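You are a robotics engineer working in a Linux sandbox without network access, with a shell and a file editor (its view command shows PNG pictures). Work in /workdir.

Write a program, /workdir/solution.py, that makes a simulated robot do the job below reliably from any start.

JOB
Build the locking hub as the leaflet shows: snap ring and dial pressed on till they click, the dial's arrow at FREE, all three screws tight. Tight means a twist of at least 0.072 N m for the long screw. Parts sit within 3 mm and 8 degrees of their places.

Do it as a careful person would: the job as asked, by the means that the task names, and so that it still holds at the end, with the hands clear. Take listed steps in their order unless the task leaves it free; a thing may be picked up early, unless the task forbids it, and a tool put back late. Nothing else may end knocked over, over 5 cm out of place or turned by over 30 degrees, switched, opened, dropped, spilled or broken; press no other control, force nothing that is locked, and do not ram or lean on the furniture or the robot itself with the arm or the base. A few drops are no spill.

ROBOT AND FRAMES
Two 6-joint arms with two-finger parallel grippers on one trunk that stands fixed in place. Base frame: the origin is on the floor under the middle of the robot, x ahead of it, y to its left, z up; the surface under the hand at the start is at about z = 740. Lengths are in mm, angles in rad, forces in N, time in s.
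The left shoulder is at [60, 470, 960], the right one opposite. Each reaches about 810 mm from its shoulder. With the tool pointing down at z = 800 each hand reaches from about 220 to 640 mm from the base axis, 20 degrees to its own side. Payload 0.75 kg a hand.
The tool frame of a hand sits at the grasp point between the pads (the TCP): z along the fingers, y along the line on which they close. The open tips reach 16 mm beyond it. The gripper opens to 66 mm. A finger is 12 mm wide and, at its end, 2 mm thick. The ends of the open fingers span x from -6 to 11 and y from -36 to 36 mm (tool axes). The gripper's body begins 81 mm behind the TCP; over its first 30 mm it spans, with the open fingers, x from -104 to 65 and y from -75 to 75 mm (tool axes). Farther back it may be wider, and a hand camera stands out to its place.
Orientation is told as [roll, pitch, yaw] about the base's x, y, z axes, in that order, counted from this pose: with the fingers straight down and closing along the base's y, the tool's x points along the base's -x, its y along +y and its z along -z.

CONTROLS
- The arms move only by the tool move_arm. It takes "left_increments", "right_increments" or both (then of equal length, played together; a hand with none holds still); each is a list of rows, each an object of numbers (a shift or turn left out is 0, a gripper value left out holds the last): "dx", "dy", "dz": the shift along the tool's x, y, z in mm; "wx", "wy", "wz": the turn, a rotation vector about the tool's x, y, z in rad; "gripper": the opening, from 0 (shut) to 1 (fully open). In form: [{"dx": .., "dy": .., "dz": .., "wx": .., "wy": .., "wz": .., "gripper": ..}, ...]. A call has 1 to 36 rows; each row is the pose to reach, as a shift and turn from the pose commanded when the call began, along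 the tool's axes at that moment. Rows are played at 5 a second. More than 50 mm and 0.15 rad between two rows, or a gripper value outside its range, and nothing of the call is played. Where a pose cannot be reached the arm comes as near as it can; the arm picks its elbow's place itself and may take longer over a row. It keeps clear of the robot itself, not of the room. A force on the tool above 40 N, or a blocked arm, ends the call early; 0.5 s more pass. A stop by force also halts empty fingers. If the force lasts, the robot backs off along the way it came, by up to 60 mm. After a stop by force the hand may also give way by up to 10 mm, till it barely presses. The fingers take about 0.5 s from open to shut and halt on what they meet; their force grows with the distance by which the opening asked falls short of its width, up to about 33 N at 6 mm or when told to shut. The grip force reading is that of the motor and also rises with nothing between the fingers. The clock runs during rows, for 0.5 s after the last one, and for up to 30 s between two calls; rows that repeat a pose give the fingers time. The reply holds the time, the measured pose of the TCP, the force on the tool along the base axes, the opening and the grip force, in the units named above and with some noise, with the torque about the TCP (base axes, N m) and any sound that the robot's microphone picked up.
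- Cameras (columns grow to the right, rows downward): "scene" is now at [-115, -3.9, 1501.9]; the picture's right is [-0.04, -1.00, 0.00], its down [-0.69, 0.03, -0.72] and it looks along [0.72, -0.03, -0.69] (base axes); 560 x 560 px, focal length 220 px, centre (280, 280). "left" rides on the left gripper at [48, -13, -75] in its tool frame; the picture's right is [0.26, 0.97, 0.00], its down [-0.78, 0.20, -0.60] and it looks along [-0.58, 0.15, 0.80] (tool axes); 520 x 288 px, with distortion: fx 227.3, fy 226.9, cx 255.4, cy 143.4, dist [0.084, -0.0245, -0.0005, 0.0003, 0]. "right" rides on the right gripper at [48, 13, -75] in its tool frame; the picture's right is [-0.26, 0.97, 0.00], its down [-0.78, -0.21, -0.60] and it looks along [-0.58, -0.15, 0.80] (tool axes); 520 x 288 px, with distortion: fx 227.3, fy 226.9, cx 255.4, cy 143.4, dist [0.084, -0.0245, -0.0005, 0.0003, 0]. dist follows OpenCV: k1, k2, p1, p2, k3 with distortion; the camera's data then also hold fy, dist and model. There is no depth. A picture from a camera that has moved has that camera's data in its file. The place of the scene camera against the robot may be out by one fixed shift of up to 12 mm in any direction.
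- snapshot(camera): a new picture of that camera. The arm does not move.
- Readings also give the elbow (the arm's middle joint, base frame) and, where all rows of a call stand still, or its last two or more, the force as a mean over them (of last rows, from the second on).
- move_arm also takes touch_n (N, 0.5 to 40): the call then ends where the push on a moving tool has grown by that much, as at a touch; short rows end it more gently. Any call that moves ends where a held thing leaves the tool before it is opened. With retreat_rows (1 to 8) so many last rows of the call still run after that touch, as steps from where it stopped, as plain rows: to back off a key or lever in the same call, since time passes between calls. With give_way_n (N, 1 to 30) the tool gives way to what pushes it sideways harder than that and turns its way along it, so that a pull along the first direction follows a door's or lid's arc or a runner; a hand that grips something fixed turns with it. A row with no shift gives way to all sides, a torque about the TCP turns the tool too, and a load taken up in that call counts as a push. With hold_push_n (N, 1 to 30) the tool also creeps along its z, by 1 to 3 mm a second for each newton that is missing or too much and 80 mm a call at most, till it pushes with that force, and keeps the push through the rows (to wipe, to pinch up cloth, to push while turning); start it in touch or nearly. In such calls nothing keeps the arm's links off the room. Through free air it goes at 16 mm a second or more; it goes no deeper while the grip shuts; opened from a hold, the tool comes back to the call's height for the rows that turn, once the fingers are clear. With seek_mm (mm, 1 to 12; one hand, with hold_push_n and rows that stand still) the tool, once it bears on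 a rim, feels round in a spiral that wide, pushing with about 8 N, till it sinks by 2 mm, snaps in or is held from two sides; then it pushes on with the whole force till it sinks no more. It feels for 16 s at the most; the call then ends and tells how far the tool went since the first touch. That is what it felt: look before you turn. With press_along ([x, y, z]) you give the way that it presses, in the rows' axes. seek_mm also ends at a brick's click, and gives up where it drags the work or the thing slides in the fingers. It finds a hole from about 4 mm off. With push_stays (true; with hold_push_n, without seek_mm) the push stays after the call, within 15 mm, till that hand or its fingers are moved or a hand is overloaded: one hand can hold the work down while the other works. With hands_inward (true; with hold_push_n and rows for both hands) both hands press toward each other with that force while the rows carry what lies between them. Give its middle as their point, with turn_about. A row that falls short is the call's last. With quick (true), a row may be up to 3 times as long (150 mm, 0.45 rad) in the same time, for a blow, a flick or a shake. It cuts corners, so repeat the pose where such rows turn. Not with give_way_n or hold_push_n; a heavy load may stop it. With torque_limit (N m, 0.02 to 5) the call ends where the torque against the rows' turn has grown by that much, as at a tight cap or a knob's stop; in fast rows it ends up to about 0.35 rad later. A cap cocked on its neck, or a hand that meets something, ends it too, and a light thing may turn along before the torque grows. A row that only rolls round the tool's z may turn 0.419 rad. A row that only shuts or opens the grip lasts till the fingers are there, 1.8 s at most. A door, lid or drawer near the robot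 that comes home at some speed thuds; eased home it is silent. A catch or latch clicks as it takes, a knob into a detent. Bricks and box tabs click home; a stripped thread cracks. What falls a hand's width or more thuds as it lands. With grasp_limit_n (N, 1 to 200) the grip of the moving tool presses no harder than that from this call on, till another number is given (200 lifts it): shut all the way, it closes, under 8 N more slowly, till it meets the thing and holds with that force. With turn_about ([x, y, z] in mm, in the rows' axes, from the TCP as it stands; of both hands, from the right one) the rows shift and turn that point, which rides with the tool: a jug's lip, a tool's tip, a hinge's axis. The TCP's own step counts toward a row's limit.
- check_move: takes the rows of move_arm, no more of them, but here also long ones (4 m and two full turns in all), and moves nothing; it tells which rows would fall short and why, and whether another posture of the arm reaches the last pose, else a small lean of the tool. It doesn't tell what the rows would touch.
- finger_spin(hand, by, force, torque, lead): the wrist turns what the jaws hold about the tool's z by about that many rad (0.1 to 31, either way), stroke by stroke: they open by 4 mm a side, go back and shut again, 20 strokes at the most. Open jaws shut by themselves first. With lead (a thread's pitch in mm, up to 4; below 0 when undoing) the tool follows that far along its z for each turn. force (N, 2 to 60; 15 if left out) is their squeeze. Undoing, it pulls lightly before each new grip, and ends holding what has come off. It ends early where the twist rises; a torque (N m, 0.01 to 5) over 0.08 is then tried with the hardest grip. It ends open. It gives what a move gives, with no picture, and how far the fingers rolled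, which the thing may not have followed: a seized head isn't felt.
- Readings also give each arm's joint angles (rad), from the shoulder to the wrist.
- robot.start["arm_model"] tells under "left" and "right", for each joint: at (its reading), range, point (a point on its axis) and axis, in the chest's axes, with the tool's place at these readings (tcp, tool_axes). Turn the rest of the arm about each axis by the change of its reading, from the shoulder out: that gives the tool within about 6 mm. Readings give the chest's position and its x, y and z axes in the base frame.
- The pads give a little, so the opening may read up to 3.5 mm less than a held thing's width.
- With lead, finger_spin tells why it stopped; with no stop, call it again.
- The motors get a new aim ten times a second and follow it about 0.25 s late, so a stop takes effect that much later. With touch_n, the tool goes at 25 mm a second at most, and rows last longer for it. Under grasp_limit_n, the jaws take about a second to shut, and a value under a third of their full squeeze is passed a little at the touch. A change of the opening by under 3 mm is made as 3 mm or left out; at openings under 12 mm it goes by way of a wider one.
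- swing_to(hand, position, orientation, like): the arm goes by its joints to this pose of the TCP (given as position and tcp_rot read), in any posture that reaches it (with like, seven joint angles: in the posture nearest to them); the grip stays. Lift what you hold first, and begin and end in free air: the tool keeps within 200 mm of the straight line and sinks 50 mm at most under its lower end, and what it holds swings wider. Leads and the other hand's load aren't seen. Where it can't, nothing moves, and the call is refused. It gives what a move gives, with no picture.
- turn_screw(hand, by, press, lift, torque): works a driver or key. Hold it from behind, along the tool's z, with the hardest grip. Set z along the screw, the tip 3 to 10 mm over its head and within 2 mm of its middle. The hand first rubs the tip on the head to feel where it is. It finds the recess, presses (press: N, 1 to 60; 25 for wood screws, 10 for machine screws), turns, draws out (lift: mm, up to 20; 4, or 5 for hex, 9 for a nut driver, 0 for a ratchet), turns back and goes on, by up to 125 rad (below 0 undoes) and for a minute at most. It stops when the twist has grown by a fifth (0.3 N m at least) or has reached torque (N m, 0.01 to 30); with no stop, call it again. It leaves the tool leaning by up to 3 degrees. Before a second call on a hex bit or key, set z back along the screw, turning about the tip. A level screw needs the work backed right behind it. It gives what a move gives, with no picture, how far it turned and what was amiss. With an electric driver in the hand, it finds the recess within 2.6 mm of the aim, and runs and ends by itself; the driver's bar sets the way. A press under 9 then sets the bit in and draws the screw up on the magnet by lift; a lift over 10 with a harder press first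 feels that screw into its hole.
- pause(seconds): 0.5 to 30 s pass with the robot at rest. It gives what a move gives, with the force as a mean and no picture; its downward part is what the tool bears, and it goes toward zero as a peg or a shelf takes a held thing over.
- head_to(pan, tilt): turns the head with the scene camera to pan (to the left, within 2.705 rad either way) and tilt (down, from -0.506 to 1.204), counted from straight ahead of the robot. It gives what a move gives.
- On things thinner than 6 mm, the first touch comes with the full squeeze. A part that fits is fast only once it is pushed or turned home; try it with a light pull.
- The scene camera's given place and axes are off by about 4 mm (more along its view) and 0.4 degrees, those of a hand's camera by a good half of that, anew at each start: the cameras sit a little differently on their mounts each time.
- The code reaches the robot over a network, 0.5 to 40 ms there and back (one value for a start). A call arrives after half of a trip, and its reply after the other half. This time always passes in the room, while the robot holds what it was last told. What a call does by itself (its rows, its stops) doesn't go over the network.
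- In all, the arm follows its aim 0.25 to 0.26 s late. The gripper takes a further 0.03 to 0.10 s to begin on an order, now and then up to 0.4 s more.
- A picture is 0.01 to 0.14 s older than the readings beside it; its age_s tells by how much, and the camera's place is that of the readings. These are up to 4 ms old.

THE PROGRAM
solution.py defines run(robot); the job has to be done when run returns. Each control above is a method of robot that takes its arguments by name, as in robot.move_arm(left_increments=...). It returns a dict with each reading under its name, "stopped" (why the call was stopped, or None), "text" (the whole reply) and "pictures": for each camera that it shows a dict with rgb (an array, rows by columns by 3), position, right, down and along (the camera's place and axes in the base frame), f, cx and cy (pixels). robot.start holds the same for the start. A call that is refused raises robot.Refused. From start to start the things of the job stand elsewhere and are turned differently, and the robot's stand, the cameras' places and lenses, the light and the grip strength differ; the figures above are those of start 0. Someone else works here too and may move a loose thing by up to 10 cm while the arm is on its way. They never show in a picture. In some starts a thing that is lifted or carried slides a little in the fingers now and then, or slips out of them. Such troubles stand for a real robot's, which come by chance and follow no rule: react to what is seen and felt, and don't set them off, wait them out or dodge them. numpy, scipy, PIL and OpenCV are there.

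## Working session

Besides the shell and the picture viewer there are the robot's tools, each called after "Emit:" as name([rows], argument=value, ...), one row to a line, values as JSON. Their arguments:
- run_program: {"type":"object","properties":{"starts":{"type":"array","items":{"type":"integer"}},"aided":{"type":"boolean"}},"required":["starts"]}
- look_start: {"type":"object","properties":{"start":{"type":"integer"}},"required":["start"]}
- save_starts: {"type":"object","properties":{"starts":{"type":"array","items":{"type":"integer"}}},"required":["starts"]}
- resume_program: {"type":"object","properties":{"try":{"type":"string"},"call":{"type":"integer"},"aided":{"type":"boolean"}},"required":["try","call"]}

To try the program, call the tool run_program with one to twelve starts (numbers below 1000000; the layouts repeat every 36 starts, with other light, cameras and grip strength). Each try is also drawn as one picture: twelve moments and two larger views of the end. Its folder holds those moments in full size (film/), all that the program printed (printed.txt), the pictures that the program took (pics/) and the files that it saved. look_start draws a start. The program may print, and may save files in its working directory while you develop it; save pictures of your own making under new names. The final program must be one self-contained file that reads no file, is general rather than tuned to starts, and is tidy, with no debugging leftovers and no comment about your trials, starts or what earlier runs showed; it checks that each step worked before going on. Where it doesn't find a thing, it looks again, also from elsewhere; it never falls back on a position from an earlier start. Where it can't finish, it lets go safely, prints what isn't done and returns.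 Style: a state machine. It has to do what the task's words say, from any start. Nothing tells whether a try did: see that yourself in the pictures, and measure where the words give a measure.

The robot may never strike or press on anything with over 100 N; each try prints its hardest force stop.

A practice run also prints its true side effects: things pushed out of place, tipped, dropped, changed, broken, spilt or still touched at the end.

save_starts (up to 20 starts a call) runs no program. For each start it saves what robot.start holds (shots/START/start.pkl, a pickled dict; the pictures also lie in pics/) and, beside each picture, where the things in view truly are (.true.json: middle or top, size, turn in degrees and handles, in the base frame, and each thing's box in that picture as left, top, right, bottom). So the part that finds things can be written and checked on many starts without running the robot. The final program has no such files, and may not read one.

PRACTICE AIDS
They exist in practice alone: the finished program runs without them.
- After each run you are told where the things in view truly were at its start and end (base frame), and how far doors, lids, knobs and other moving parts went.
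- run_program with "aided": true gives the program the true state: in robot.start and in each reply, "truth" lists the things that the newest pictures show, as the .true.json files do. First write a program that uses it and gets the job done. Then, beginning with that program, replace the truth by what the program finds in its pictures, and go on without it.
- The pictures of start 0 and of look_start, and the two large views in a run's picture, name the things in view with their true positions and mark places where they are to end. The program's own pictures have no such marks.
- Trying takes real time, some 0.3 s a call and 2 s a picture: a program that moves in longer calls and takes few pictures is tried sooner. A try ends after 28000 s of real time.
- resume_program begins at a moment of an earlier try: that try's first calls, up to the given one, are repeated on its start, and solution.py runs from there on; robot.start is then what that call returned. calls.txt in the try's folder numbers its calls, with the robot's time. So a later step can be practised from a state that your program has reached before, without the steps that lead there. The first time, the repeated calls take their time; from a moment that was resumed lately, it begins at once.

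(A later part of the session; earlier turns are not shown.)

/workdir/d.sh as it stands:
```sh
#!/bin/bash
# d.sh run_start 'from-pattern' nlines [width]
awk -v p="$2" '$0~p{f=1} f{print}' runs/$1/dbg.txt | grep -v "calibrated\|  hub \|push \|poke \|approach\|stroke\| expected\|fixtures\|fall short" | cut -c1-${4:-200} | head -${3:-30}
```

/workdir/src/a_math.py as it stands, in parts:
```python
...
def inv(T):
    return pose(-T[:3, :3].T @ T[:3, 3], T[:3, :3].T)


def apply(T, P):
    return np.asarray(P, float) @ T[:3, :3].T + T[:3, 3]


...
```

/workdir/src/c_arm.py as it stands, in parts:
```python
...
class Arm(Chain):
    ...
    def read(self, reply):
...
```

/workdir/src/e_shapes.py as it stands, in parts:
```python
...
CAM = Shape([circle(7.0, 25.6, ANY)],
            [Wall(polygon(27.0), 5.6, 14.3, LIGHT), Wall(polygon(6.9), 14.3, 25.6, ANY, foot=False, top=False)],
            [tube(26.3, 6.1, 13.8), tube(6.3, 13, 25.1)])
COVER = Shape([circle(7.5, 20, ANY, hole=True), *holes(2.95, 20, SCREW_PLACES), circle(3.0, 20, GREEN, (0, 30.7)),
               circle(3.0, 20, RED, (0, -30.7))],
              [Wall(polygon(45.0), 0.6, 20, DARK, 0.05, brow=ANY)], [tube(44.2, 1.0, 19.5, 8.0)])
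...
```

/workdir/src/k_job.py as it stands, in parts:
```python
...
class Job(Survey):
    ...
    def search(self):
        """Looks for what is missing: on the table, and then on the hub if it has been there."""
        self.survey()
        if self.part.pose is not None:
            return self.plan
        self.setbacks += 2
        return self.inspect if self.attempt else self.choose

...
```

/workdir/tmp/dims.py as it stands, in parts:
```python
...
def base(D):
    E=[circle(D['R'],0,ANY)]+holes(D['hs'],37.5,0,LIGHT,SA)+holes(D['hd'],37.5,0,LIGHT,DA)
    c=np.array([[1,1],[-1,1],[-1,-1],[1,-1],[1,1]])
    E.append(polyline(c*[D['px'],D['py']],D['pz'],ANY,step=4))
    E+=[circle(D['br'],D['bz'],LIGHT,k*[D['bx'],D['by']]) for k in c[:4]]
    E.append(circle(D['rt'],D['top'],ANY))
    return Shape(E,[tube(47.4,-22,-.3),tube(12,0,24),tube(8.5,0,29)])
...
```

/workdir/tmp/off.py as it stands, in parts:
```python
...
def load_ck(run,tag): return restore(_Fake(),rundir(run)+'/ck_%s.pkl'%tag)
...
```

```bash
cd /workdir; ./d.sh 061_start153 '== c12' 30 190; echo ......; ./d.sh 061_start153 '== c13ttt' 22 190; echo; ./d.sh 061_start144 '== c6' 16 190; echo ....;  ./d.sh 061_start144 '== c12' 10 190
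```

```text
== c12 call 908 t 1152 real 2184
PLAN long screw left worth 2.15 at [606. 309. 752.] tilt 0.00 lean 0.54 heading -46 turn 0 None False t 1152
  first pic 203 score 0.71 [-2.7 -4.3 -0.5  0.1 -0.   0. ] TRUE 597 320 z752..816 yaw 5 tilt 0
  second pic 204 score [0.65 0.31] [ 0.5 -1.8 -3.5  0.   0.1 -0.1] [604.63 303.12 747.98]
TROUBLE Trouble the two views of the long screw do not agree in close_in setbacks 0 t 1163
TROUBLE Trouble no hand can take the long screw in shove setbacks 1 t 1170
PLAN long screw left worth 2.14 at [604. 305. 752.] tilt 0.00 lean 0.54 heading -6 turn 330 None False t 1176
  first pic 205 score 0.75 [ 0.6  4.3 -0.1  0.1 -0.3 -0. ] TRUE 597 320 z752..816 yaw 5 tilt 0
  second pic 206 score [0.72 0.44] [ 0.2 -0.1 -1.2  0.  -0.   0.2] [604.6  309.09 750.78]
  miss [-0.66 -0.66  0.77]
  width 7.8 force 27.9
  hand pics [207] part [0.66] hub [] w 7.8 slid [-1.1  2.8  0.8  2.1  1.   0. ]
== h12 call 938 t 1190 real 2227
  hand pics [209, 210] part [0.8  0.71] hub [0.   0.86 0.   0.59 0.   0.   0.86 0.56 0.75 0.82] w 7.8 slid [ 1.1 -0.1  0.7  0.  -2.2 -0. ]
    off [ 1.1  2.7 65.6  0.5 -2.2 -0.2] cams [ 0.7 -0.1  0.9 -0.  -0.1 -0. ] [ 0.7  0.3  0.5 -0.  -0.   0. ] TRUE 522 9 z836..900 yaw -27 tilt 1
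  hand pics [211, 212] part [0.75 0.75] hub [0.1  0.86 0.   0.58 0.   0.   0.94 0.6  0.7  0.78] w 7.8 slid [-2.8 -0.4  0.6 -0.4  1.8  0. ]
    off [-0.3  1.1 49.6 -0.6  1.2  0.1] cams [ 1.3 -0.4 -0.6 -0.1  0.  -0. ] [-0.5 -0.1 -0.5  0.   0.   0. ] TRUE 522 7 z820..884 yaw -27 tilt 1
  hand pics [213, 214] part [0.73 0.7 ] hub [0.1  0.85 0.   0.55 0.   0.   0.93 0.62 0.71 0.79] w 7.8 slid [-0.4 -0.1  0.2 -0.2  0.  -0. ]
    off [ 1.   0.8 41.8 -0.1 -0.1  0. ] cams [ 0.5  0.1 -0.3  0.   0.  -0. ] [ 0. -0. -0. -0. -0.  0.] TRUE 521 7 z812..877 yaw -27 tilt 1
  inspect pics [215, 216] part [0.8  0.75] hub [0.92 0.85 0.45 0.64 0.   0.   0.93 0.64 0.69 0.79] off [-0.  -0.3  7.4 -0.8  1.  -0. ] TRUE 521 6 z769..833 yaw -21 tilt 0
== n12 call 974 t 1228 real 2310
== c13 call 974 t 1228 real 2310
    turn owed 42.3 m0 [ 1.  -0.3  1.3] m1 [2.  0.4 1.4] w 7.8 F [-10.   5.   2.] lift 0.0 real 2347
    turn owed 40.6 m0 [ 0.  -1.2  1.4] m1 [2.1 0.6 1.3] w 7.8 F [-12.   8.   4.] lift -0.7 real 2414
    turn owed 39.0 m0 [-0.1 -1.5  1.4] m1 [2.  1.1 1.2] w 7.8 F [-13.   8.   4.] lift -1.4 real 2476
    turn owed 37.3 m0 [ 1.3 -0.2  1.2] m1 [ 1.8 -0.3  1.2] w 7.8 F [-11.   6.   4.] lift -2.1 real 2537
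    turn owed 35.6 m0 [ 0.5 -2.   1.6] m1 [2.2 0.4 1.2] w 7.8 F [-12.   7.   4.] lift -2.8 real 2611
    turn owed 33.9 m0 [ 1.7 -1.5  1.3] m1 [ 1.8 -0.7  1.3] w 7.8 F [-8.  5.  4.] lift -3.0 real 2674
    turn owed 32.3 m0 [ 1.7 -0.8  1.3] m1 [ 2.  -0.7  1.4] w 7.8 F [-8.  4.  4.] lift -3.0 real 2728
    turn owed 30.6 m0 [ 1.3 -2.6  1.4] m1 [ 2.1 -0.9  1.1] w 7.8 F [-10.   6.   4.] lift -3.0 real 2791
......
== c13ttt call 1428 t 2346 real 7367
  odds [] pivot 0.10
  hand pics [295] part [0.69] hub [] w 30.8 slid [ 0.8  0.2  1.4 -0.4 -2.4 -0.6]
   stowed TRUE 639 -282 z745..843 yaw 8 tilt 85
PLAN hub dial right worth 1.60 at [ 518. -304.  740.] tilt 0.01 lean 0.60 heading -15 turn 0 None False t 2368
  first pic 297 score 0.79 [-4.8 -1.1  1.6  0.3  0.  -0.5] TRUE 519 -293 z740..765 yaw -45 tilt 0
  second pic 298 score [0.79 0.  ] [ 0.   0.  -0.   0.1  0.   0.1] [ 513.39 -301.37  741.9 ]
TROUBLE Trouble the two views of the hub dial do not agree in close_in setbacks 0 t 2375
PLAN hub dial right worth 1.70 at [ 513. -301.  740.] tilt 0.01 lean 0.66 heading -16 turn 0 None False t 2382
  first pic 299 score 0.00 [ -1.9  13.7  -0.   -0.   -0.  147.8] TRUE 530 -380 z740..765 yaw -41 tilt 0
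TROUBLE Trouble the hub dial is not where it was in close_in setbacks 1 t 2384
 sought hub dial 0.82 0 (array([ 525., -390.,  740.]), 1) TRUE 530 -380 z740..765 yaw -41 tilt 0
PLAN hub dial right worth 1.52 at [ 525. -390.  740.] tilt 0.02 lean 0.72 heading -12 turn 0 None False t 2473
  first pic 332 score 0.84 [-1.9  0.8  0.8  0.5 -0.3  0.5] TRUE 530 -380 z740..765 yaw -41 tilt 0
  second pic 333 score [0.85 0.69] [-0.8 -0.6 -1.5 -0.  -0.2  0.9] [ 522.88 -388.05  739.76]
  miss [-0.05 -0.66 -0.01]
  width 51.7 force 28.3
  hand pics [334] part [0.72] hub [] w 51.7 slid [-1.5 -1.2  1.6 -0.  -1.4 -2.6]
== h13 call 1578 t 2497 real 7574
  hand pics [336, 337] part [0.54 0.58] hub [0.05 0.72 0.   0.57 0.   0.   0.1  0.68 0.73 0.8 ] w 51.5 slid [-0.9 -0.5  0.  -0.3 -0.  -1.2]
    off [ 2.  -3.8 69.1 -1.   0.1 -1.3] cams [ 0.3  0.  -0.9 -0.1  0.1  0. ] [ 1.5 -0.1  0.9  0.1 -0.  -0. ] TRUE 547 32 z835..863 yaw -3 tilt 2
  hand pics [338, 339] part [0.65 0.64] hub [0.69 0.85 0.15 0.62 0.   0.   0.   0.   0.7  0.85] w 51.3 slid [-0.2 -0.5  0.2  0.3 -1.7 -4.1]

== c6 call 558 t 668 real 1358
PLAN hub body right worth 2.30 at [ 412. -252.  740.] tilt 0.01 lean 0.00 heading 140 turn 0 None False t 668
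  first pic 133 score 0.82 [ 0.2 -0.6  1.2  0.2  0.2 -0.1] TRUE 412 -253 z740..774 yaw -10 tilt 0
  second pic 134 score [0.85 0.76] [-0.4 -0.4  0.6  0.2  0.4  0.4] [ 411.32 -253.27  742.2 ]
  miss [-1.3   0.03 -1.09]
  width 15.0 force 33.5
TROUBLE Trouble the hub body has left the fingers in pick setbacks 0 t 690
  [575] STOPPED: stopped in row 1 (right hand): the held thing left the tool; the commanded pose is now the measured one
 sought hub body 0.81 0 (array([ 408., -254.,  742.]), 0) TRUE 408 -253 z740..774 yaw -7 tilt 0
PLAN hub body right worth 2.39 at [ 408. -254.  740.] tilt 0.00 lean 0.20 heading 124 turn 0 None False t 782
  first pic 168 score 0.84 [ 0.4  0.7  1.6  0.3 -0.5 -0.6] TRUE 408 -253 z740..774 yaw -7 tilt 0
  second pic 169 score [0.84 0.76] [-0.4 -0.3  0.3  0.1  0.3  0.1] [ 407.59 -253.75  742.15]
  miss [0.44 1.05 0.1 ]
  width 14.7 force 33.1
  hand pics [170] part [0.6] hub [] w 14.7 slid [-0.2 -0.1  0.  -0.5  0.2  0.5]
== h6 call 692 t 814 real 1524
....
== c12 call 978 t 1180 real 2258
PLAN long screw left worth 2.04 at [636. 147. 752.] tilt 0.00 lean 0.72 heading 6 turn 320 None False t 1180
  first pic 240 score 0.62 [ 4.   2.8 -0.7  0.1  0.2 -0. ] TRUE 636 147 z752..816 yaw 14 tilt 0
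  second pic 241 score [0.61 0.31] [-1.4 -0.5  0.6 -0.   0.1 -0.2] [638.06 150.3  751.91]
TROUBLE Trouble the two views of the long screw do not agree in close_in setbacks 0 t 1191
PLAN long screw left worth 2.11 at [639. 151. 752.] tilt 0.00 lean 0.72 heading -14 turn 330 None False t 1198
  first pic 242 score 0.52 [-2.2 -3.1 -0.9  0.3 -0.   0. ] TRUE 636 147 z752..816 yaw 14 tilt 0
  second pic 243 score [0.52 0.63] [ 0.7 -0.1  0.   0.2  0.1  0. ] [638.67 147.74 751.2 ]
  miss [-0.17 -0.78  0.27]
  width 7.8 force 33.2
```

```bash
cd /workdir; grep -h "turn owed\|stroke .* lean\|TROUBLE" runs/061_start149/dbg.txt | cut -c1-130 | awk 'NR<=8 || (NR>=22 && NR<=75)' 
```

```text
TROUBLE Trouble the hand was stopped on its way in align setbacks 3.5 t 1058
  stroke right lean 0.72 span 107
    turn owed 42.2 m0 [-0.1  1.5  2.5] m1 [-0.1 -0.3  1.8] w 7.8 F [-11. -16.   4.] lift 0.0 real 2753
    turn owed 40.4 m0 [-0.7  3.7  2.7] m1 [ 1.3 -0.9  1.9] w 7.8 F [ -8. -10.   4.] lift -1.3 real 2833
    turn owed 38.6 m0 [-1.   3.2  2.6] m1 [ 1.3 -0.7  1.6] w 7.8 F [-10. -14.   6.] lift -2.7 real 2911
    turn owed 36.8 m0 [-0.8  5.1  2.7] m1 [ 2.7 -0.9  1.9] w 7.5 F [ -6. -11.   4.] lift -3.0 real 2994
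    turn owed 35.0 m0 [-1.1  3.8  2.5] m1 [ 2.1 -0.5  1.6] w 7.7 F [-11. -14.   7.] lift -3.0 real 3063
    turn owed 33.2 m0 [-0.9  4.7  2.7] m1 [ 2.8 -1.   1.8] w 7.5 F [ -8. -12.   5.] lift -3.0 real 3116
    turn owed 9.9 m0 [-0.6  4.3  2.9] m1 [-3.   6.   1.9] w 0.0 F [-5. -8.  5.] lift -3.0 real 3816
    turn owed 9.9 m0 [-5.5  8.4  2.8] m1 [-1.8  5.8  3.1] w 0.0 F [-5. -7.  5.] lift -3.0 real 3859
    turn owed 9.9 m0 [-5.7  8.7  2.5] m1 [-2.5  6.2  2. ] w 0.0 F [-6. -8.  5.] lift -3.0 real 3909
    turn owed 9.9 m0 [-5.4  8.4  2.7] m1 [-4.2  5.9  1.8] w 0.0 F [-6. -8.  3.] lift -3.0 real 3964
    turn owed 9.9 m0 [-4.8  7.6  2.6] m1 [1.1 5.  3.9] w 0.0 F [-3. -6.  3.] lift -3.0 real 4010
    turn owed 9.9 m0 [-6.2  9.3  2.6] m1 [1.1 5.2 3.4] w 0.0 F [ 0. -2.  3.] lift -3.0 real 4055
TROUBLE Trouble the fingers do not get hold of the screw in run_down setbacks 0 t 1525
  stroke right lean 0.66 span 100
    turn owed 8.2 m0 [-0.1  0.5  2.3] m1 [ 0.2 -0.2  1.7] w 7.5 F [-11. -14.   6.] lift 0.0 real 4138
    turn owed 8.2 m0 [-0.   4.8  2.5] m1 [-0.7  6.5  1.9] w 0.0 F [-6. -8.  4.] lift -1.3 real 4181
    turn owed 8.2 m0 [-1.   7.   2.8] m1 [1.5 5.  2. ] w 0.0 F [-5. -8.  4.] lift -2.7 real 4233
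    turn owed 8.2 m0 [-0.   6.   2.5] m1 [1.5 4.8 2.2] w 0.0 F [-5. -8.  3.] lift -3.0 real 4269
    turn owed 8.2 m0 [-0.9  7.6  2.6] m1 [5.7 1.2 1.5] w 0.0 F [-0. -3.  4.] lift -3.0 real 4305
    turn owed 8.2 m0 [10.3  0.6  4.8] m1 [ 9.3 -7.5 -2.9] w 0.0 F [ -7. -13.   2.] lift -3.0 real 4353
    turn owed 8.2 m0 [0.7 6.  3. ] m1 [5.7 0.8 1.7] w 0.0 F [-4. -9.  3.] lift -3.0 real 4392
TROUBLE Trouble the fingers do not get hold of the screw in run_down setbacks 1 t 1603
  stroke right lean 0.66 span 100
    turn owed 7.4 m0 [-0.8  2.9  2.6] m1 [ 3.3 -2.6  1.6] w 0.0 F [ 1.  2. -0.] lift 0.0 real 4477
    turn owed 7.0 m0 [-0.9  3.6  2.6] m1 [-4.2  7.   3.8] w 0.0 F [-6. -5.  0.] lift -1.3 real 4514
    turn owed 7.0 m0 [-0.3  4.5  2.6] m1 [1.5 4.7 2.8] w 0.0 F [-3. -5.  4.] lift -2.6 real 4573
    turn owed 7.0 m0 [-1.6  7.2  2.4] m1 [-0.4  6.3  1.9] w 0.0 F [-6. -9.  5.] lift -3.0 real 4614
    turn owed 7.0 m0 [-1.7  7.9  2.5] m1 [2.2 4.1 2.3] w 0.0 F [-4. -6.  3.] lift -3.0 real 4656
    turn owed 7.0 m0 [-0.5  4.7  2.3] m1 [2.1 4.1 2.2] w 0.0 F [-4. -7.  3.] lift -3.0 real 4694
TROUBLE Trouble the fingers do not get hold of the screw in run_down setbacks 2 t 1670
  stroke right lean 0.72 span 107
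    turn owed 5.4 m0 [-0.3 -0.4  0.7] m1 [0.6 1.3 2. ] w 0.0 F [-0.  0.  1.] lift 0.0 real 4881
    turn owed 4.3 m0 [-1.4  4.   0.1] m1 [-0.7  0.3  1.5] w 0.0 F [-1. -3.  0.] lift -0.1 real 4923
    turn owed 0.0 m0 [-0.8  3.7 -0.1] m1 [ 5.4 -3.3  0.6] w 0.0 F [6. 9. 1.] lift -0.0 real 4964
  stroke left lean 0.6 span 148
    turn owed 41.9 m0 [-0.4 -0.3 -0.4] m1 [ 2.4  3.2 -0.3] w 7.8 F [-8.  6.  1.] lift 0.0 real 5038
    turn owed 39.9 m0 [-1.8  0.3 -0.1] m1 [ 2.6  4.2 -0. ] w 7.8 F [-8.  9.  2.] lift 0.1 real 5069
    turn owed 37.9 m0 [-1.8 -0.4 -0.3] m1 [ 2.8  4.6 -0.4] w 7.8 F [-9.  7.  2.] lift 0.2 real 5101
    turn owed 35.8 m0 [-1.4  0.7  1. ] m1 [2.7 4.3 0.6] w 7.7 F [-7.  6.  3.] lift -0.2 real 5125
    turn owed 33.8 m0 [-0.7  0.5  0.4] m1 [ 2.7  4.2 -0. ] w 7.8 F [-8.  7.  2.] lift -0.5 real 5155
    turn owed 31.8 m0 [-1.7 -0.1 -0.5] m1 [ 2.7  4.5 -0.4] w 7.7 F [-6.  8.  2.] lift -0.2 real 5208
    turn owed 29.8 m0 [-1.6  0.5 -0.5] m1 [ 2.6  4.6 -0.2] w 7.8 F [-9.  9.  1.] lift 0.1 real 5235
    turn owed 27.7 m0 [-1.1 -0.7 -0.5] m1 [ 2.6  4.  -0.5] w 7.7 F [-10.  10.   2.] lift 0.3 real 5281
    turn owed 25.7 m0 [-2.  -0.4 -0.3] m1 [ 2.7  4.8 -0.3] w 7.7 F [-8.  8.  2.] lift 0.5 real 5320
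    turn owed 23.7 m0 [-0.3 -0.   0. ] m1 [2.5 3.3 0.6] w 7.8 F [-7.  7.  2.] lift 0.5 real 5343
    turn owed 21.6 m0 [-1.5  0.4  0.1] m1 [2.7 4.8 0.4] w 7.5 F [-8.  9.  2.] lift 0.5 real 5369
    turn owed 19.6 m0 [-1.1 -1.1 -0.4] m1 [ 2.6  4.1 -0.4] w 7.5 F [-8.  8.  2.] lift 0.7 real 5393
    turn owed 17.6 m0 [-2.  -0.8 -0.4] m1 [ 2.8  4.7 -0.5] w 7.8 F [-11.  10.   3.] lift 0.9 real 5438
    turn owed 15.6 m0 [-1.7  0.5 -0. ] m1 [ 2.8  4.7 -0.4] w 7.5 F [-9.  9.  2.] lift 0.9 real 5476
    turn owed 13.5 m0 [-1.7 -0.2 -0.3] m1 [ 2.7  4.4 -0.4] w 7.5 F [-9.  8.  1.] lift 1.1 real 5504
    turn owed 12.0 m0 [-1.5 -1.3 -0.1] m1 [-3.3 -3.5  0.4] w 0.0 F [ 4. -3.  1.] lift 1.2 real 5539
    turn owed 11.8 m0 [-2.3  0.6 -0.5] m1 [-5.8 -2.4  0.1] w 0.0 F [-2.  2.  0.] lift 1.4 real 5562
    turn owed 9.8 m0 [-2.7  0.3 -0.5] m1 [2.8 5.1 0.2] w 7.0 F [-7.  7.  2.] lift 1.7 real 5617
    turn owed 8.3 m0 [-2.1 -0.  -0.5] m1 [-3.6 -1.   0.4] w 0.0 F [-2.  1. -0.] lift 2.0 real 5661
    turn owed 8.3 m0 [-2.5 -1.7 -0.5] m1 [-4.5 -3.   0.1] w 0.0 F [-10.   6.   2.] lift 2.0 real 5695
    turn owed 6.3 m0 [-2.4 -0.9 -0.5] m1 [ 2.7  4.3 -0.5] w 7.5 F [-10.  10.   3.] lift 2.0 real 5745
    turn owed 4.8 m0 [-2.2 -1.5 -0.6] m1 [-3.4 -1.5  0.4] w 0.0 F [ 2. -1.  1.] lift 2.0 real 5790
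    turn owed 4.8 m0 [-2.6 -1.9 -0.5] m1 [-4.9  0.4 -0.3] w 0.0 F [-12.  11.   5.] lift 2.0 real 5833
TROUBLE Trouble the fingers do not get hold of the screw in run_down setbacks 3 t 2040
  stroke left lean 0.48 span 144
```

```bash
cd /workdir; cat > tmp/rd.py <<'E'
import re,glob,numpy as np
for f in sorted(glob.glob('runs/061_start*/dbg.txt')):
    rows=[];out=[]
    for l in open(f):
        m=re.search(r'stroke (\w+) lean ([\d.]+) span (\d+)',l)
        if m: rows=[]; out.append((m.groups(),rows))
        m=re.search(r'turn owed ([-\d.]+) m0 \[(.*?)\] m1 \[(.*?)\] w ([\d.]+) F \[(.*?)\] lift ([-\d.]+) real (\d+)',l)
        if m: rows.append([float(m[1]),*map(float,m[2].split()),*map(float,m[3].split()),float(m[4]),float(m[6]),float(m[7])])
    for g,r in out[:5]:
        if len(r)<3: continue
        r=np.array(r); held=(r[:,7]>6.2)&(r[:,7]<10.2)
        print(f[14:17],g,'n',len(r),'miss',(~held).sum(),'z0 %.1f z1 %.1f'%(np.median(r[:,3]),np.median(r[:,6])),'lift %.1f'%np.median(r[:,8]),'lat0 %.1f'%np.median(np.hypot(r[:,1],r[:,2])),'real/stroke %.0f'%np.median(np.diff(r[:,9])))
E
python3 tmp/rd.py
```

```text
144 ('right', '0.35', '113') n 25 miss 6 z0 1.4 z1 1.6 lift -3.0 lat0 3.2 real/stroke 60
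144 ('right', '0.28', '162') n 23 miss 1 z0 -0.3 z1 0.1 lift 0.9 lat0 1.3 real/stroke 15
144 ('right', '0.2', '275') n 22 miss 0 z0 0.5 z1 0.8 lift -2.8 lat0 1.8 real/stroke 73
145 ('left', '0.2', '275') n 23 miss 5 z0 -0.4 z1 0.0 lift -0.2 lat0 1.2 real/stroke 15
145 ('left', '0.2', '275') n 22 miss 0 z0 -0.1 z1 0.0 lift 0.8 lat0 0.8 real/stroke 16
145 ('left', '0.2', '275') n 22 miss 1 z0 -0.1 z1 -0.1 lift 0.7 lat0 0.8 real/stroke 13
147 ('right', '0.72', '113') n 22 miss 1 z0 0.2 z1 0.1 lift -0.8 lat0 1.9 real/stroke 76
147 ('left', '0.28', '113') n 23 miss 0 z0 0.0 z1 -0.3 lift -1.4 lat0 2.0 real/stroke 20
147 ('right', '0.2', '165') n 22 miss 0 z0 -0.2 z1 -0.1 lift 0.4 lat0 1.1 real/stroke 46
149 ('right', '0.72', '107') n 25 miss 6 z0 2.7 z1 1.8 lift -3.0 lat0 4.3 real/stroke 52
149 ('right', '0.66', '100') n 7 miss 6 z0 2.6 z1 1.7 lift -3.0 lat0 6.0 real/stroke 41
149 ('right', '0.66', '100') n 6 miss 6 z0 2.5 z1 2.2 lift -2.8 lat0 4.6 real/stroke 41
149 ('right', '0.72', '107') n 3 miss 3 z0 0.1 z1 1.5 lift 0.0 lat0 3.8 real/stroke 42
149 ('left', '0.6', '148') n 23 miss 6 z0 -0.4 z1 -0.2 lift 0.7 lat0 1.8 real/stroke 34
150 ('left', '0.78', '100') n 26 miss 4 z0 -0.3 z1 -0.1 lift 0.8 lat0 0.8 real/stroke 31
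150 ('left', '0.28', '117') n 24 miss 0 z0 -0.1 z1 0.1 lift 0.6 lat0 0.7 real/stroke 21
150 ('left', '0.66', '113') n 24 miss 2 z0 -0.1 z1 0.1 lift -0.6 lat0 0.6 real/stroke 29
153 ('left', '0.86', '100') n 31 miss 3 z0 1.4 z1 1.3 lift -3.0 lat0 1.6 real/stroke 54
153 ('left', '0.35', '120') n 22 miss 0 z0 0.4 z1 0.1 lift -2.3 lat0 3.5 real/stroke 54
153 ('right', '0.66', '113') n 24 miss 5 z0 -0.7 z1 -0.2 lift 1.7 lat0 1.9 real/stroke 56
155 ('left', '0.2', '127') n 22 miss 0 z0 0.1 z1 -0.1 lift -2.7 lat0 1.1 real/stroke 33
155 ('left', '0.2', '275') n 22 miss 0 z0 -0.1 z1 -0.2 lift -1.0 lat0 1.4 real/stroke 20
155 ('left', '0.2', '189') n 23 miss 5 z0 0.2 z1 0.3 lift -1.2 lat0 2.6 real/stroke 56
161 ('right', '0.2', '182') n 26 miss 4 z0 -1.1 z1 -1.3 lift 2.0 lat0 1.2 real/stroke 30
161 ('right', '0.2', '265') n 24 miss 6 z0 0.8 z1 1.0 lift -3.0 lat0 5.5 real/stroke 53
161 ('right', '0.2', '272') n 3 miss 0 z0 0.0 z1 0.0 lift -0.1 lat0 0.4 real/stroke 32
161 ('right', '0.2', '275') n 6 miss 6 z0 0.2 z1 -0.4 lift -0.2 lat0 1.6 real/stroke 59
161 ('right', '0.2', '275') n 6 miss 6 z0 0.0 z1 0.0 lift 0.1 lat0 0.4 real/stroke 25
162 ('right', '0.78', '113') n 22 miss 3 z0 0.8 z1 0.8 lift -3.0 lat0 3.9 real/stroke 59
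162 ('left', '0.28', '127') n 22 miss 1 z0 0.2 z1 -0.1 lift 0.1 lat0 1.1 real/stroke 18
162 ('right', '0.2', '151') n 22 miss 0 z0 -0.2 z1 -0.2 lift 0.2 lat0 0.7 real/stroke 22
163 ('right', '0.35', '113') n 25 miss 6 z0 0.1 z1 -0.1 lift -0.9 lat0 1.5 real/stroke 35
163 ('right', '0.42', '124') n 4 miss 0 z0 -0.6 z1 0.3 lift 0.4 lat0 1.0 real/stroke 38
163 ('right', '0.2', '141') n 22 miss 0 z0 -0.1 z1 0.2 lift -2.7 lat0 1.6 real/stroke 29
163 ('right', '0.2', '275') n 21 miss 1 z0 0.0 z1 0.5 lift -0.2 lat0 1.7 real/stroke 54
```

```bash
cd /workdir; awk '/== h11/{f=1} f{print}' runs/061_start161/dbg.txt | grep -v "calibrated\|fall short" | cut -c1-190 | head -75
```

```text
== h11 call 901 t 1076 real 2183
  hub right pic 220 score 0.64 [-0.85  2.98 -0.02  0.41  0.12  0.92]
  hand pics [221, 222] part [0.81 0.84] hub [0.95 0.76 0.47 0.61 0.   0.   0.65 0.59 0.72 0.66] w 7.8 slid [ 0.1 -0.4 -1.1  0.2  0.   0. ]
    off [ 2.2  0.2 68.1 -0.1 -0.4 -0. ] cams [-0.2 -0.2 -0.1 -0.   0.1  0.1] [-0.8  1.1 -0.6  0.  -0.   0. ] TRUE 423 -36 z837..901 yaw 0 tilt 1
   approach 2 [0.04 0.56 0.11]
    stroke [ 0.12  0.41 -4.98]
  hand pics [223, 224] part [0.82 0.76] hub [0.94 0.8  0.51 0.59 0.   0.   0.78 0.58 0.7  0.64] w 7.8 slid [-0.9  2.  -0.6  2.6  1.1 -0. ]
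    off [-1.9  2.2 48.4  1.9  1.1  0.2] cams [-0.4  0.1  0.  -0.  -0.1  0.1] [ 0.  -0.2  0.4  0.   0.   0. ] TRUE 421 -35 z818..882 yaw 1 tilt 1
    push 0 [ 0.12 -0.76 42.09] F [13.  0. -2.] w 7.8 
  hand pics [225, 226] part [0.79 0.73] hub [0.95 0.79 0.51 0.62 0.   0.   0.7  0.6  0.69 0.63] w 7.8 slid [-0.4  0.4  0.3  0.   0.2  0. ]
    off [-0.1  0.1 42.6 -0.1  0.2  0.2] cams [ 0.7 -0.4 -0.4 -0.  -0.1  0. ] [-0.2  0.1 -0.   0.   0.   0. ] TRUE 422 -36 z812..876 yaw 1 tilt 2
    push 0 [ 0.61  0.03 41.39] F [ 6. -0. -1.] w 7.8 
    push 3 [ 0.1   0.14 39.59] F [10.  0. -1.] w 7.8 
    push 0 [ 1.09  0.32 37.69] F [ 1. -0.  3.] w 7.8 
    push 3 [-3.2  -0.18 32.42] F [-9. -0.  0.] w 7.8 
    push 0 [ 1.31 -0.1  30.69] F [ 0. -0.  2.] w 7.8 
    push 3 [-1.94 -0.21 27.41] F [-5. -0. -0.] w 7.8 
    push 0 [ 0.37  0.46 24.21] F [-2.  0.  2.] w 7.8 
    push 0 [ 1.25 -0.03 23.  ] F [-0. -1.  2.] w 7.8 
    push 3 [-3.22 -0.07 18.44] F [-8. -0.  1.] w 7.8 
    push 0 [ 1.03  0.11 17.61] F [0. 0. 3.] w 7.8 
    push 3 [-2.55  0.21 13.23] F [-6. -0.  1.] w 7.8 
    push 0 [-0.26  0.69  8.53] F [-2. -0.  1.] w 7.8 
    push 0 [0.94 0.34 6.91] F [-0. -0.  2.] w 7.8 
    push 3 [-1.78 -0.16  2.83] F [-3. -0.  2.] w 7.8 
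  inspect pics [227, 228] part [0.7  0.51] hub [0.86 0.79 0.44 0.7  0.   0.   0.36 0.26 0.32 0.26] off [ 0.2  0.3  6.3 -1.6 -0.6 -0. ] TRUE 421 -31 z771..835 yaw 3 tilt 0
== n11 call 941 t 1118 real 2339
== c12 call 941 t 1118 real 2339
PLAN long screw left worth 2.12 at [604.  91. 752.] tilt 0.00 lean 0.60 heading -5 turn 300 None False t 1118
  first pic 229 score 0.63 [-0.6  5.3  1.1  0.2  0.1  0. ] TRUE 601 95 z752..816 yaw 5 tilt 0
  second pic 230 score [0.62 0.46] [-0.5  0.1 -0.   0.1  0.   0.2] [602.85  96.28 753.11]
   approach 0 [ 0.   -0.17  0.26]
  miss [ 0.24 -0.47  0.24]
  width 7.8 force 31.1
  hand pics [231] part [0.57] hub [] w 7.8 slid [ 6.8 -1.   0.5 -1.  -5.8  0. ]
== h12 call 955 t 1136 real 2379
  hub right pic 232 score 0.59 [ 1.89  1.16 -1.08 -0.01 -0.13 -0.02]
  hand pics [233, 234] part [0.82 0.63] hub [0.   0.82 0.   0.67 0.   0.   0.   0.4  0.11 0.31] w 7.8 slid [-10.   -0.1   1.8  -0.3   8.3   0. ]
    off [-10.7   2.   70.5   0.2   8.1  -0.1] cams [ 0.1  0.5  0.2 -0.1 -0.  -0. ] [-0.  -0.3 -0.5  0.   0.  -0. ] TRUE 420 -87 z839..903 yaw -60 tilt 5
   approach 4 [0.24 0.63 0.5 ]
    stroke [3.   6.17 1.41]
    push 0 [ 1.    2.52 -2.5 ] F [10.  1.  5.] w 5.5 
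    push 0 [ 0.36  1.18 -3.4 ] F [10.  1.  6.] w 5.1 
  hand pics [235, 236] part [0.34 0.7 ] hub [0.   0.85 0.   0.64 0.   0.   0.1  0.31 0.13 0.39] w 5.1 slid [-3.2  1.5  1.2  1.3  2.1 -0. ]
    off [-3.9  2.6 51.8  1.1  2.   0.3] cams [-0.3  0.4  0.  -0.  -0.  -0. ] [ 0.3  0.1  0.5 -0.   0.  -0. ] TRUE 419 -91 z829..894 yaw -53 tilt 5
   approach 2 [ 0.64 -0.23  1.03]
    stroke [ 3.09 -1.51  1.76]
    push 0 [ 2.69 -2.39  0.76] F [11. -0.  3.] w 4.7 
    push 3 [-0.09 -1.87 -0.15] F [6. 0. 2.] w 4.7 
    push 0 [ 1.97 -2.73 -0.84] F [-5. -2.  6.] w 4.3 
    push 3 [ 0.69 -3.19 -2.64] F [2. 0. 6.] w 4.3 
    push 0 [ 0.42 -2.88 -3.14] F [-6. -0.  6.] w 4.3 
TROUBLE Trouble the long screw has left the fingers in insert setbacks 0 t 1176
  hub right pic 239 score 0.57 [-0.89 -0.81 -0.1  -0.2   0.05  0.11]
  inspect pics [240, 241] part [0.34 0.56] hub [0.09 0.7  0.   0.68 0.   0.   0.31 0.26 0.13 0.27] off [-0.1  0.1 12.3  0.6  0.4  0. ] TRUE 421 -30 z772..836 yaw 3 tilt 0
== n12 call 999 t 1195 real 2710
== c13 call 999 t 1195 real 2710
  stroke right lean 0.2 span 182
  hub right pic 242 score 0.41 [ 0.29  6.06  1.55 -1.16 -0.22 -0.51]
   approach 0 [-0.26 -0.78  0.9 ]
    turn owed 41.9 m0 [1.9 0.4 6.4] m1 [1.  0.8 5.3] w 7.4 F [ -9. -10.  10.] lift 0.0 real 2759
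    turn owed 41.9 m0 [-4.   5.4 -1.8] m1 [-2.9  6.1 -1.2] w 0.0 F [-6. -6.  2.] lift 0.9 real 2819
    turn owed 41.9 m0 [-5.9  6.8 -1.6] m1 [-3.2  5.9 -1.5] w 0.0 F [-6. -4.  0.] lift 1.7 real 2857
    turn owed 41.9 m0 [-4.6  5.1 -1.5] m1 [-3.5  5.6 -1.4] w 0.0 F [-7. -4.  1.] lift 2.0 real 2911
    turn owed 39.9 m0 [-4.6  4.7 -1.9] m1 [ 5.5 -3.9 -1.4] w 6.6 F [-5. -7.  1.] lift 2.0 real 2968
    turn owed 37.8 m0 [-3.4  3.4 -1.7] m1 [ 4.  -3.7 -1.7] w 7.8 F [-6. -8.  2.] lift 2.0 real 3044
    turn owed 35.8 m0 [-3.1  3.6 -1.6] m1 [ 4.6 -3.6 -1.3] w 7.8 F [-6. -7.  2.] lift 2.0 real 3098
  [1022] STOPPED: stopped in row 5 (right hand): the held thing left the tool; the commanded pose is now the measured one
    turn owed 35.5 m0 [-3.7  4.8 -1.8] m1 [-5.7  8.5 -1.4] w 0.0 F [-5. -4. -1.] lift 2.0 real 3152
    turn owed 33.5 m0 [ 0.3 -0.6 -0. ] m1 [-0.  -2.7 -0.8] w 7.8 F [ -9. -10.  -0.] lift 2.0 real 3182
    turn owed 31.4 m0 [ 0.4 -1.3 -0.2] m1 [-0.4 -2.5 -0.7] w 7.8 F [-6. -7.  2.] lift 2.0 real 3203
    turn owed 29.4 m0 [-0.2 -0.6 -0.7] m1 [ 0.4 -2.7 -1.1] w 7.8 F [-10. -10.   0.] lift 2.0 real 3218
    turn owed 27.4 m0 [ 0.6 -1.3 -0.8] m1 [-0.4 -2.7 -1.3] w 7.8 F [-10. -10.   1.] lift 2.0 real 3239
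    turn owed 25.3 m0 [ 0.1 -0.9 -0.9] m1 [ 0.2 -2.7 -1. ] w 7.8 F [-10. -10.   1.] lift 2.0 real 3258
    turn owed 23.3 m0 [ 0.6 -0.9 -0.7] m1 [ 0.2 -2.8 -1.1] w 7.8 F [-10. -12.   2.] lift 2.0 real 3279
```

```bash
cd /workdir; cat > tmp/cv.py <<'E'
import re,glob,numpy as np
for f in sorted(glob.glob('runs/05[58]_start*/dbg.txt')+glob.glob('runs/061_start*/dbg.txt')):
    L=open(f).read().split('\n'); o=[]
    for a,b in zip(L,L[1:]):
        m=re.search(r'inspect pics .* part \[(.*?)\] hub \[(.*?)\] off \[(.*?)\]',a); k=re.match(r'== n(1[012]) ',b)
        if m and k:
            h=list(map(float,m[2].split())); p=list(map(float,m[1].split()))
            o.append('%s: c %.2f %.2f p %.2f %.2f z %.0f'%(k[1],h[-2],h[-1],*p,float(m[3].split()[2])))
    print(f[5:17],' | '.join(o[:4]))
E
python3 tmp/cv.py
```

```text
055_start37/ 10: c 0.76 0.72 p 0.83 0.74 z 12
055_start39/ 10: c 0.66 0.79 p 0.65 0.65 z 7 | 11: c 0.72 0.82 p 0.75 0.65 z 9 | 12: c 0.68 0.84 p 0.78 0.73 z 7
055_start40/ 10: c 0.75 0.75 p 0.58 0.57 z -0 | 11: c 0.80 0.76 p 0.60 0.71 z 4 | 12: c 0.79 0.76 p 0.47 0.67 z 8
055_start41/ 10: c 0.71 0.71 p 0.72 0.63 z 8 | 11: c 0.75 0.75 p 0.78 0.71 z 8 | 12: c 0.68 0.75 p 0.68 0.68 z 8
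055_start42/ 10: c 0.74 0.76 p 0.52 0.58 z -0 | 11: c 0.76 0.75 p 0.60 0.70 z 5 | 12: c 0.70 0.74 p 0.69 0.59 z 9 | 12: c 0.72 0.79 p 0.68 0.70 z 8
055_start43/ 10: c 0.83 0.69 p 0.85 0.81 z 7 | 11: c 0.85 0.74 p 0.80 0.69 z 5 | 12: c 0.79 0.74 p 0.87 0.71 z 8
055_start45/ 10: c 0.80 0.74 p 0.51 0.51 z 1 | 11: c 0.83 0.64 p 0.79 0.59 z 8 | 12: c 0.79 0.69 p 0.78 0.72 z 8
055_start46/ 10: c 0.84 0.71 p 0.57 0.75 z 4 | 11: c 0.79 0.73 p 0.75 0.60 z 8 | 12: c 0.76 0.78 p 0.81 0.74 z 8
055_start50/ 10: c 0.78 0.74 p 0.85 0.63 z 4 | 11: c 0.82 0.80 p 0.62 0.67 z 4 | 12: c 0.75 0.72 p 0.87 0.72 z 8
055_start53/ 10: c 0.77 0.73 p 0.59 0.64 z 4 | 11: c 0.78 0.77 p 0.85 0.61 z 5 | 12: c 0.74 0.78 p 0.64 0.69 z 8
055_start72/ 10: c 0.78 0.70 p 0.47 0.65 z 3 | 11: c 0.77 0.69 p 0.78 0.62 z 8 | 12: c 0.76 0.72 p 0.64 0.64 z 8
055_start74/ 10: c 0.74 0.76 p 0.92 0.63 z 5 | 11: c 0.81 0.80 p 0.80 0.70 z 4 | 12: c 0.81 0.78 p 0.87 0.68 z 8
058_start44/ 10: c 0.81 0.59 p 0.87 0.61 z 6 | 11: c 0.80 0.62 p 0.68 0.61 z 8 | 12: c 0.76 0.68 p 0.81 0.66 z 9
058_start47/ 10: c 0.77 0.70 p 0.58 0.62 z 3 | 11: c 0.77 0.69 p 0.80 0.62 z 8 | 12: c 0.79 0.73 p 0.86 0.79 z 8
058_start48/ 10: c 0.77 0.69 p 0.54 0.60 z 4 | 11: c 0.76 0.70 p 0.80 0.62 z 4 | 12: c 0.72 0.68 p 0.64 0.73 z 7
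058_start49/ 10: c 0.80 0.80 p 0.51 0.61 z 0 | 11: c 0.78 0.74 p 0.78 0.62 z 7 | 12: c 0.78 0.75 p 0.62 0.73 z 8
058_start51/ 10: c 0.74 0.75 p 0.85 0.59 z 7 | 11: c 0.77 0.84 p 0.91 0.63 z 3 | 12: c 0.72 0.78 p 0.84 0.74 z 8
058_start52/ 10: c 0.83 0.80 p 0.90 0.78 z 4 | 11: c 0.74 0.76 p 0.91 0.75 z 4 | 12: c 0.75 0.75 p 0.82 0.77 z 8
058_start54/ 
058_start78/ 
058_start79/ 10: c 0.81 0.66 p 0.76 0.59 z 4 | 11: c 0.78 0.77 p 0.77 0.58 z 8 | 12: c 0.74 0.76 p 0.77 0.74 z 8
058_start81/ 10: c 0.71 0.78 p 0.63 0.58 z 7 | 11: c 0.79 0.79 p 0.79 0.65 z 7 | 12: c 0.75 0.80 p 0.80 0.68 z 7
058_start82/ 10: c 0.75 0.72 p 0.73 0.59 z 8 | 11: c 0.79 0.71 p 0.71 0.67 z 4 | 12: c 0.70 0.81 p 0.79 0.71 z 8
058_start86/ 10: c 0.80 0.78 p 0.86 0.66 z 7 | 11: c 0.85 0.79 p 0.80 0.75 z 4 | 12: c 0.82 0.80 p 0.86 0.72 z 8
061_start144 10: c 0.78 0.65 p 0.59 0.56 z 0 | 11: c 0.74 0.68 p 0.76 0.56 z 7 | 12: c 0.68 0.64 p 0.61 0.71 z 8
061_start145 10: c 0.84 0.62 p 0.86 0.56 z 7 | 11: c 0.82 0.69 p 0.85 0.50 z 5 | 12: c 0.81 0.65 p 0.73 0.76 z 9
061_start146 
061_start147 10: c 0.82 0.77 p 0.64 0.61 z 0 | 11: c 0.76 0.76 p 0.69 0.57 z 7 | 12: c 0.71 0.76 p 0.70 0.73 z 8
061_start148 
061_start149 10: c 0.76 0.70 p 0.50 0.71 z 3 | 11: c 0.78 0.61 p 0.75 0.66 z 8 | 12: c 0.72 0.69 p 0.67 0.64 z 8
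061_start150 10: c 0.77 0.85 p 0.65 0.61 z 7 | 11: c 0.81 0.77 p 0.76 0.59 z 7 | 12: c 0.71 0.80 p 0.71 0.71 z 8
061_start153 10: c 0.74 0.77 p 0.67 0.66 z 7 | 11: c 0.81 0.74 p 0.72 0.66 z 9 | 12: c 0.69 0.79 p 0.80 0.75 z 7
061_start155 10: c 0.79 0.74 p 0.85 0.55 z 8 | 11: c 0.78 0.71 p 0.80 0.59 z 8 | 12: c 0.74 0.67 p 0.84 0.47 z 5
061_start161 10: c 0.75 0.79 p 0.34 0.57 z 4 | 11: c 0.32 0.26 p 0.70 0.51 z 6 | 12: c 0.13 0.27 p 0.34 0.56 z 12
061_start162 10: c 0.19 0.79 p 0.41 0.67 z 4 | 11: c 0.74 0.76 p 0.64 0.61 z 7 | 12: c 0.70 0.76 p 0.67 0.69 z 8
061_start163 10: c 0.80 0.81 p 0.77 0.52 z 6 | 11: c 0.80 0.79 p 0.92 0.64 z 4 | 12: c 0.81 0.80 p 0.80 0.65 z 8
```

```bash
cd /workdir; awk '/== h13/{f=1} f{print}' runs/061_start155/dbg.txt | grep -v "calibrated\|fall short\|hand pics\|approach" | cut -c1-170 | sed 's/cams.*TRUE/TRUE/' | head -48; for s in 144 145 147 150 153 162 163; do echo $s; awk '/== h13/{f=1} f{print}' runs/061_start$s/dbg.txt | grep "    off\|inspect" | sed 's/cams.*TRUE/TRUE/; s/inspect.*off/I/' | cut -c1-100 | head -7; done
```

```text
== h13 call 1223 t 2033 real 5289
  hub left pic 260 score 0.73 [ 1.2  -0.43 -0.63  0.26 -0.05 -0.09]
    off [-0.2 -3.7 71.1 -3.   0.7 -0.1] TRUE 495 84 z837..865 yaw 2 tilt 2
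    stroke [ 2.25 -0.14  3.14]
    push 0 [ 2.73 -0.08  3.29] F [17. -0.  1.] w 50.4 
    push 3 [0.36 0.08 3.17] F [-3.  1.  0.] w 50.4 
    off [ 0.5  0.1 64.5 -0.3  0.   0. ] TRUE 495 87 z831..858 yaw 2 tilt 2
    stroke [ 1.54 -1.7   2.04]
    push 0 [ 2.47 -2.    1.76] F [13.  0.  2.] w 50.4 
    push 3 [-0.18 -3.12 -1.86] F [ 9. -1.  0.] w 50.4 
    push 0 [ 0.04 -3.02 -2.06] F [-16.   1.   6.] w 50.4 
    push 3 [ 0.17 -3.11 -2.36] F [-14.  -0.   8.] w 50.4 
    off [ 1.2 -2.6 58.9 -3.3  1.2  1.1] TRUE 496 85 z824..853 yaw 4 tilt 3
    stroke [ 1.38 -1.44  1.62]
    push 0 [ 1.8  -1.4   1.04] F [ 7. -1.  0.] w 50.1 
    push 3 [-1.11 -1.95 -1.35] F [ 2.  1. -1.] w 50.1 
    push 0 [-0.04 -1.77 -2.41] F [-7. -1.  5.] w 50.1 
    push 3 [ 0.03 -1.74 -2.91] F [-13.   0.   7.] w 50.1 
    off [ 1.1 -2.8 58.7 -2.8  0.9  1.1] TRUE 496 85 z824..853 yaw 4 tilt 4
    stroke [ 2.85 -0.16  3.57]
    push 0 [ 3.46 -0.37  3.74] F [13. -0. -1.] w 50.1 
    push 3 [ 1.81 -0.11  3.57] F [13. -1.  0.] w 50.1 
    off [ 1.2  1.2 64.5 -0.  -0.   0.1] TRUE 496 89 z830..858 yaw 3 tilt 2
    stroke [ 0.35 -2.76 -1.97]
    push 0 [ 0.92 -2.79 -2.29] F [-6. -1.  8.] w 50.1 
    push 3 [ 0.77 -2.58 -3.42] F [-6.  0. 10.] w 50.1 
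    off [ 1.5 -2.6 57.5 -0.2 -0.8  0.4] TRUE 496 85 z824..851 yaw 3 tilt 2
    stroke [ 3.18 -0.31  3.31]
    push 0 [ 3.85 -0.48  3.57] F [15.  0.  1.] w 50.1 
    push 3 [ 1.9  -0.35  3.6 ] F [14. -1.  1.] w 50.1 
    off [-0.5  1.4 64.6  0.7  0.2  0.3] TRUE 494 89 z830..859 yaw 3 tilt 3
    stroke [ 1.11 -1.19  2.21]
    push 0 [ 1.51 -1.15  2.05] F [8. 0. 2.] w 50.1 
    push 3 [-0.63 -0.54  0.25] F [-0. -0. -2.] w 50.1 
    push 0 [-0.18 -1.35 -2.68] F [-9. -0.  8.] w 50.1 
    off [ 1.5 -2.3 58.8 -1.2  0.4  0.3] TRUE 496 85 z825..853 yaw 3 tilt 3
TROUBLE Trouble the hub dial does not go in in insert setbacks 0 t 2103
    push 0 [ 0.98  1.94 13.89] F [-4.  1.  4.] w 50.1 
    push 0 [0.11 1.23 8.82] F [-3.  0.  4.] w 50.1 
    push 0 [0.81 1.04 4.7 ] F [-3.  0.  5.] w 50.1 
    push 0 [2.25 0.65 4.09] F [-10.   0.  16.] w 50.1 
    push 3 [2.29 0.6  4.09] F [-8.  0. 10.] w 50.1 
PLAN hub dial right worth 1.51 at [ 351. -217.  740.] tilt 0.00 lean 0.60 heading 80 turn 0 None False t 2131
  first pic 278 score 0.79 [ 3.5 -0.2  2.7 -0.4 -0.1  2.4] TRUE 359 -213 z740..765 yaw 23 tilt 0
  second pic 279 score [0.74 0.65] [-1.3  0.1  1.3 -0.2 -0.  -0. ] [ 353.48 -216.74  743.94]
  miss [ 0.13 -0.17  0.05]
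  width 51.8 force 30.8
== h13 call 1313 t 2143 real 5683
144
    off [ 1.7 -0.9 72.6 -1.9  0.3 -1.2] TRUE 497 -66 z841..867 yaw 0 tilt 1
    off [ 0.5 -0.9 59.4  1.7 -0.9  0.9] TRUE 495 -66 z825..853 yaw 1 tilt 2
  I [ 1.6  0.1  3.7 -2.3 -0.4 -0.8] TRUE 496 -65 z826..851 yaw 1 tilt 0
  I [ 1.5 -0.1  2.7 -1.5 -0.4  0.1] TRUE 496 -65 z824..849 yaw 1 tilt 0
145
    off [-0.4 -1.6 72.6 -0.3 -0.9 -0.2] TRUE 444 134 z842..867 yaw 0 tilt 0
    off [-0.6 -0.3 57.6 -0.5  0.7 -0.3] TRUE 444 135 z826..852 yaw 0 tilt 1
  I [-0.5  0.2  3.4  0.2  0.1 -0.4] TRUE 444 135 z826..851 yaw 0 tilt 0
  I [-0.4  0.2  2.2  1.2  0.1 -0.7] TRUE 444 135 z824..849 yaw 0 tilt 0
147
    off [-0.3 -1.8 73.7 -1.1 -0.  -0.5] TRUE 495 -18 z841..867 yaw 1 tilt 1
    off [ 0.3 -0.2 58.5  0.4 -0.3  0.5] TRUE 495 -16 z825..853 yaw 2 tilt 3
  I [ 0.4 -0.1  3.9 -1.  -0.3  0.6] TRUE 495 -16 z826..851 yaw 2 tilt 0
  I [ 0.4  0.2  2.9 -0.4 -0.4  0.1] TRUE 495 -16 z824..849 yaw 1 tilt 0
150
    off [ 1.8 -2.5 71.2 -0.7 -0.8 -1. ] TRUE 546 33 z839..866 yaw -2 tilt 2
    off [-0.4  1.3 59.7  1.   0.7  1. ] TRUE 545 35 z826..852 yaw -1 tilt 1
    off [ 0.4  1.3 58.4  1.3  0.6 -0.3] TRUE 546 34 z825..851 yaw -3 tilt 0
  I [ 0.9  0.1  2.8  0.4 -0.2 -2. ] TRUE 545 35 z826..851 yaw -3 tilt 0
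  I [ 1.2  0.1  1.6  0.3 -0.4 -1.9] TRUE 545 35 z824..849 yaw -2 tilt 0
153
    off [ 2.  -3.8 69.1 -1.   0.1 -1.3] TRUE 547 32 z835..863 yaw -3 tilt 2
    off [-0.  -0.6 58.4 -0.3 -1.7 -4.2] TRUE 544 35 z825..851 yaw -2 tilt 1
  I [ 0.1 -0.1  4.   0.2 -1.3 -1.4] TRUE 544 35 z826..851 yaw -2 tilt 0
  I [-0.  -0.3  2.8 -0.3 -1.4 -2.1] TRUE 544 35 z824..849 yaw -2 tilt 0
162
    off [-0.4 -1.6 71.5 -0.4 -0.6  0.3] TRUE 495 -15 z837..864 yaw 2 tilt 2
    off [ 1.  -1.  57.9 -2.5  1.9  1.3] TRUE 496 -15 z825..851 yaw 3 tilt 2
  I [ 2.4 -0.4  2.7  0.1  0.1  2.6] TRUE 496 -16 z826..851 yaw 3 tilt 0
  I [ 2.2 -0.2  1.6  0.4  0.3  2.8] TRUE 496 -16 z824..849 yaw 3 tilt 0
163
    off [ 0.7 -2.  70.6 -0.7 -0.2 -0.2] TRUE 445 -17 z838..864 yaw 0 tilt 1
    off [-0.7 -0.4 59.2 -0.1 -0.3 -0.5] TRUE 444 -15 z826..853 yaw 1 tilt 1
  I [-0.5 -0.3  3.8 -0.4 -0.4  1.5] TRUE 444 -16 z826..851 yaw 2 tilt 0
  I [-0.2 -0.2  2.8 -0.2 -0.5  1.3] TRUE 444 -16 z824..849 yaw 2 tilt 0
```

```bash
cd /workdir; cat tmp/off.py; cat > tmp/t13.py <<'E'
exec(open('tmp/off.py').read())
import glob
for r in sorted(glob.glob('runs/061_start*')+glob.glob('runs/058_start*')):
    try: w=load_ck(r[5:],'h13')
    except Exception as e: continue
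    o=[]
    for p in w.fitted:
        if p.shape in (CAM,COVER): o.append(np.round(apply(inv(w.base.pose)@p.pose,[0,0,26 if p.shape is CAM else 20]),1))
    print(r,*o)
E
export OMP_NUM_THREADS=1 OPENBLAS_NUM_THREADS=1; python3 tmp/t13.py
```

```text
# offline access to a checkpoint: w=load_ck(run,tag)
import os,sys
exec(open('/workdir/tmp/env.py').read())
os.makedirs('/tmp/off',exist_ok=True); os.chdir('/tmp/off')
exec(open('/workdir/tmp/dev.py').read())
def say(*a): print(*a)
def note(*a): pass
def note_pose(*a): pass
class _Fake: start={}; Refused=Exception
def load_ck(run,tag): return restore(_Fake(),rundir(run)+'/ck_%s.pkl'%tag)
def newpic(e):
    p=Picture(e['pic'],e['place'].copy()); p.blocked=np.unpackbits(e['blocked'])[:p.blocked.size].reshape(p.blocked.shape); p.index=-1; return p
```

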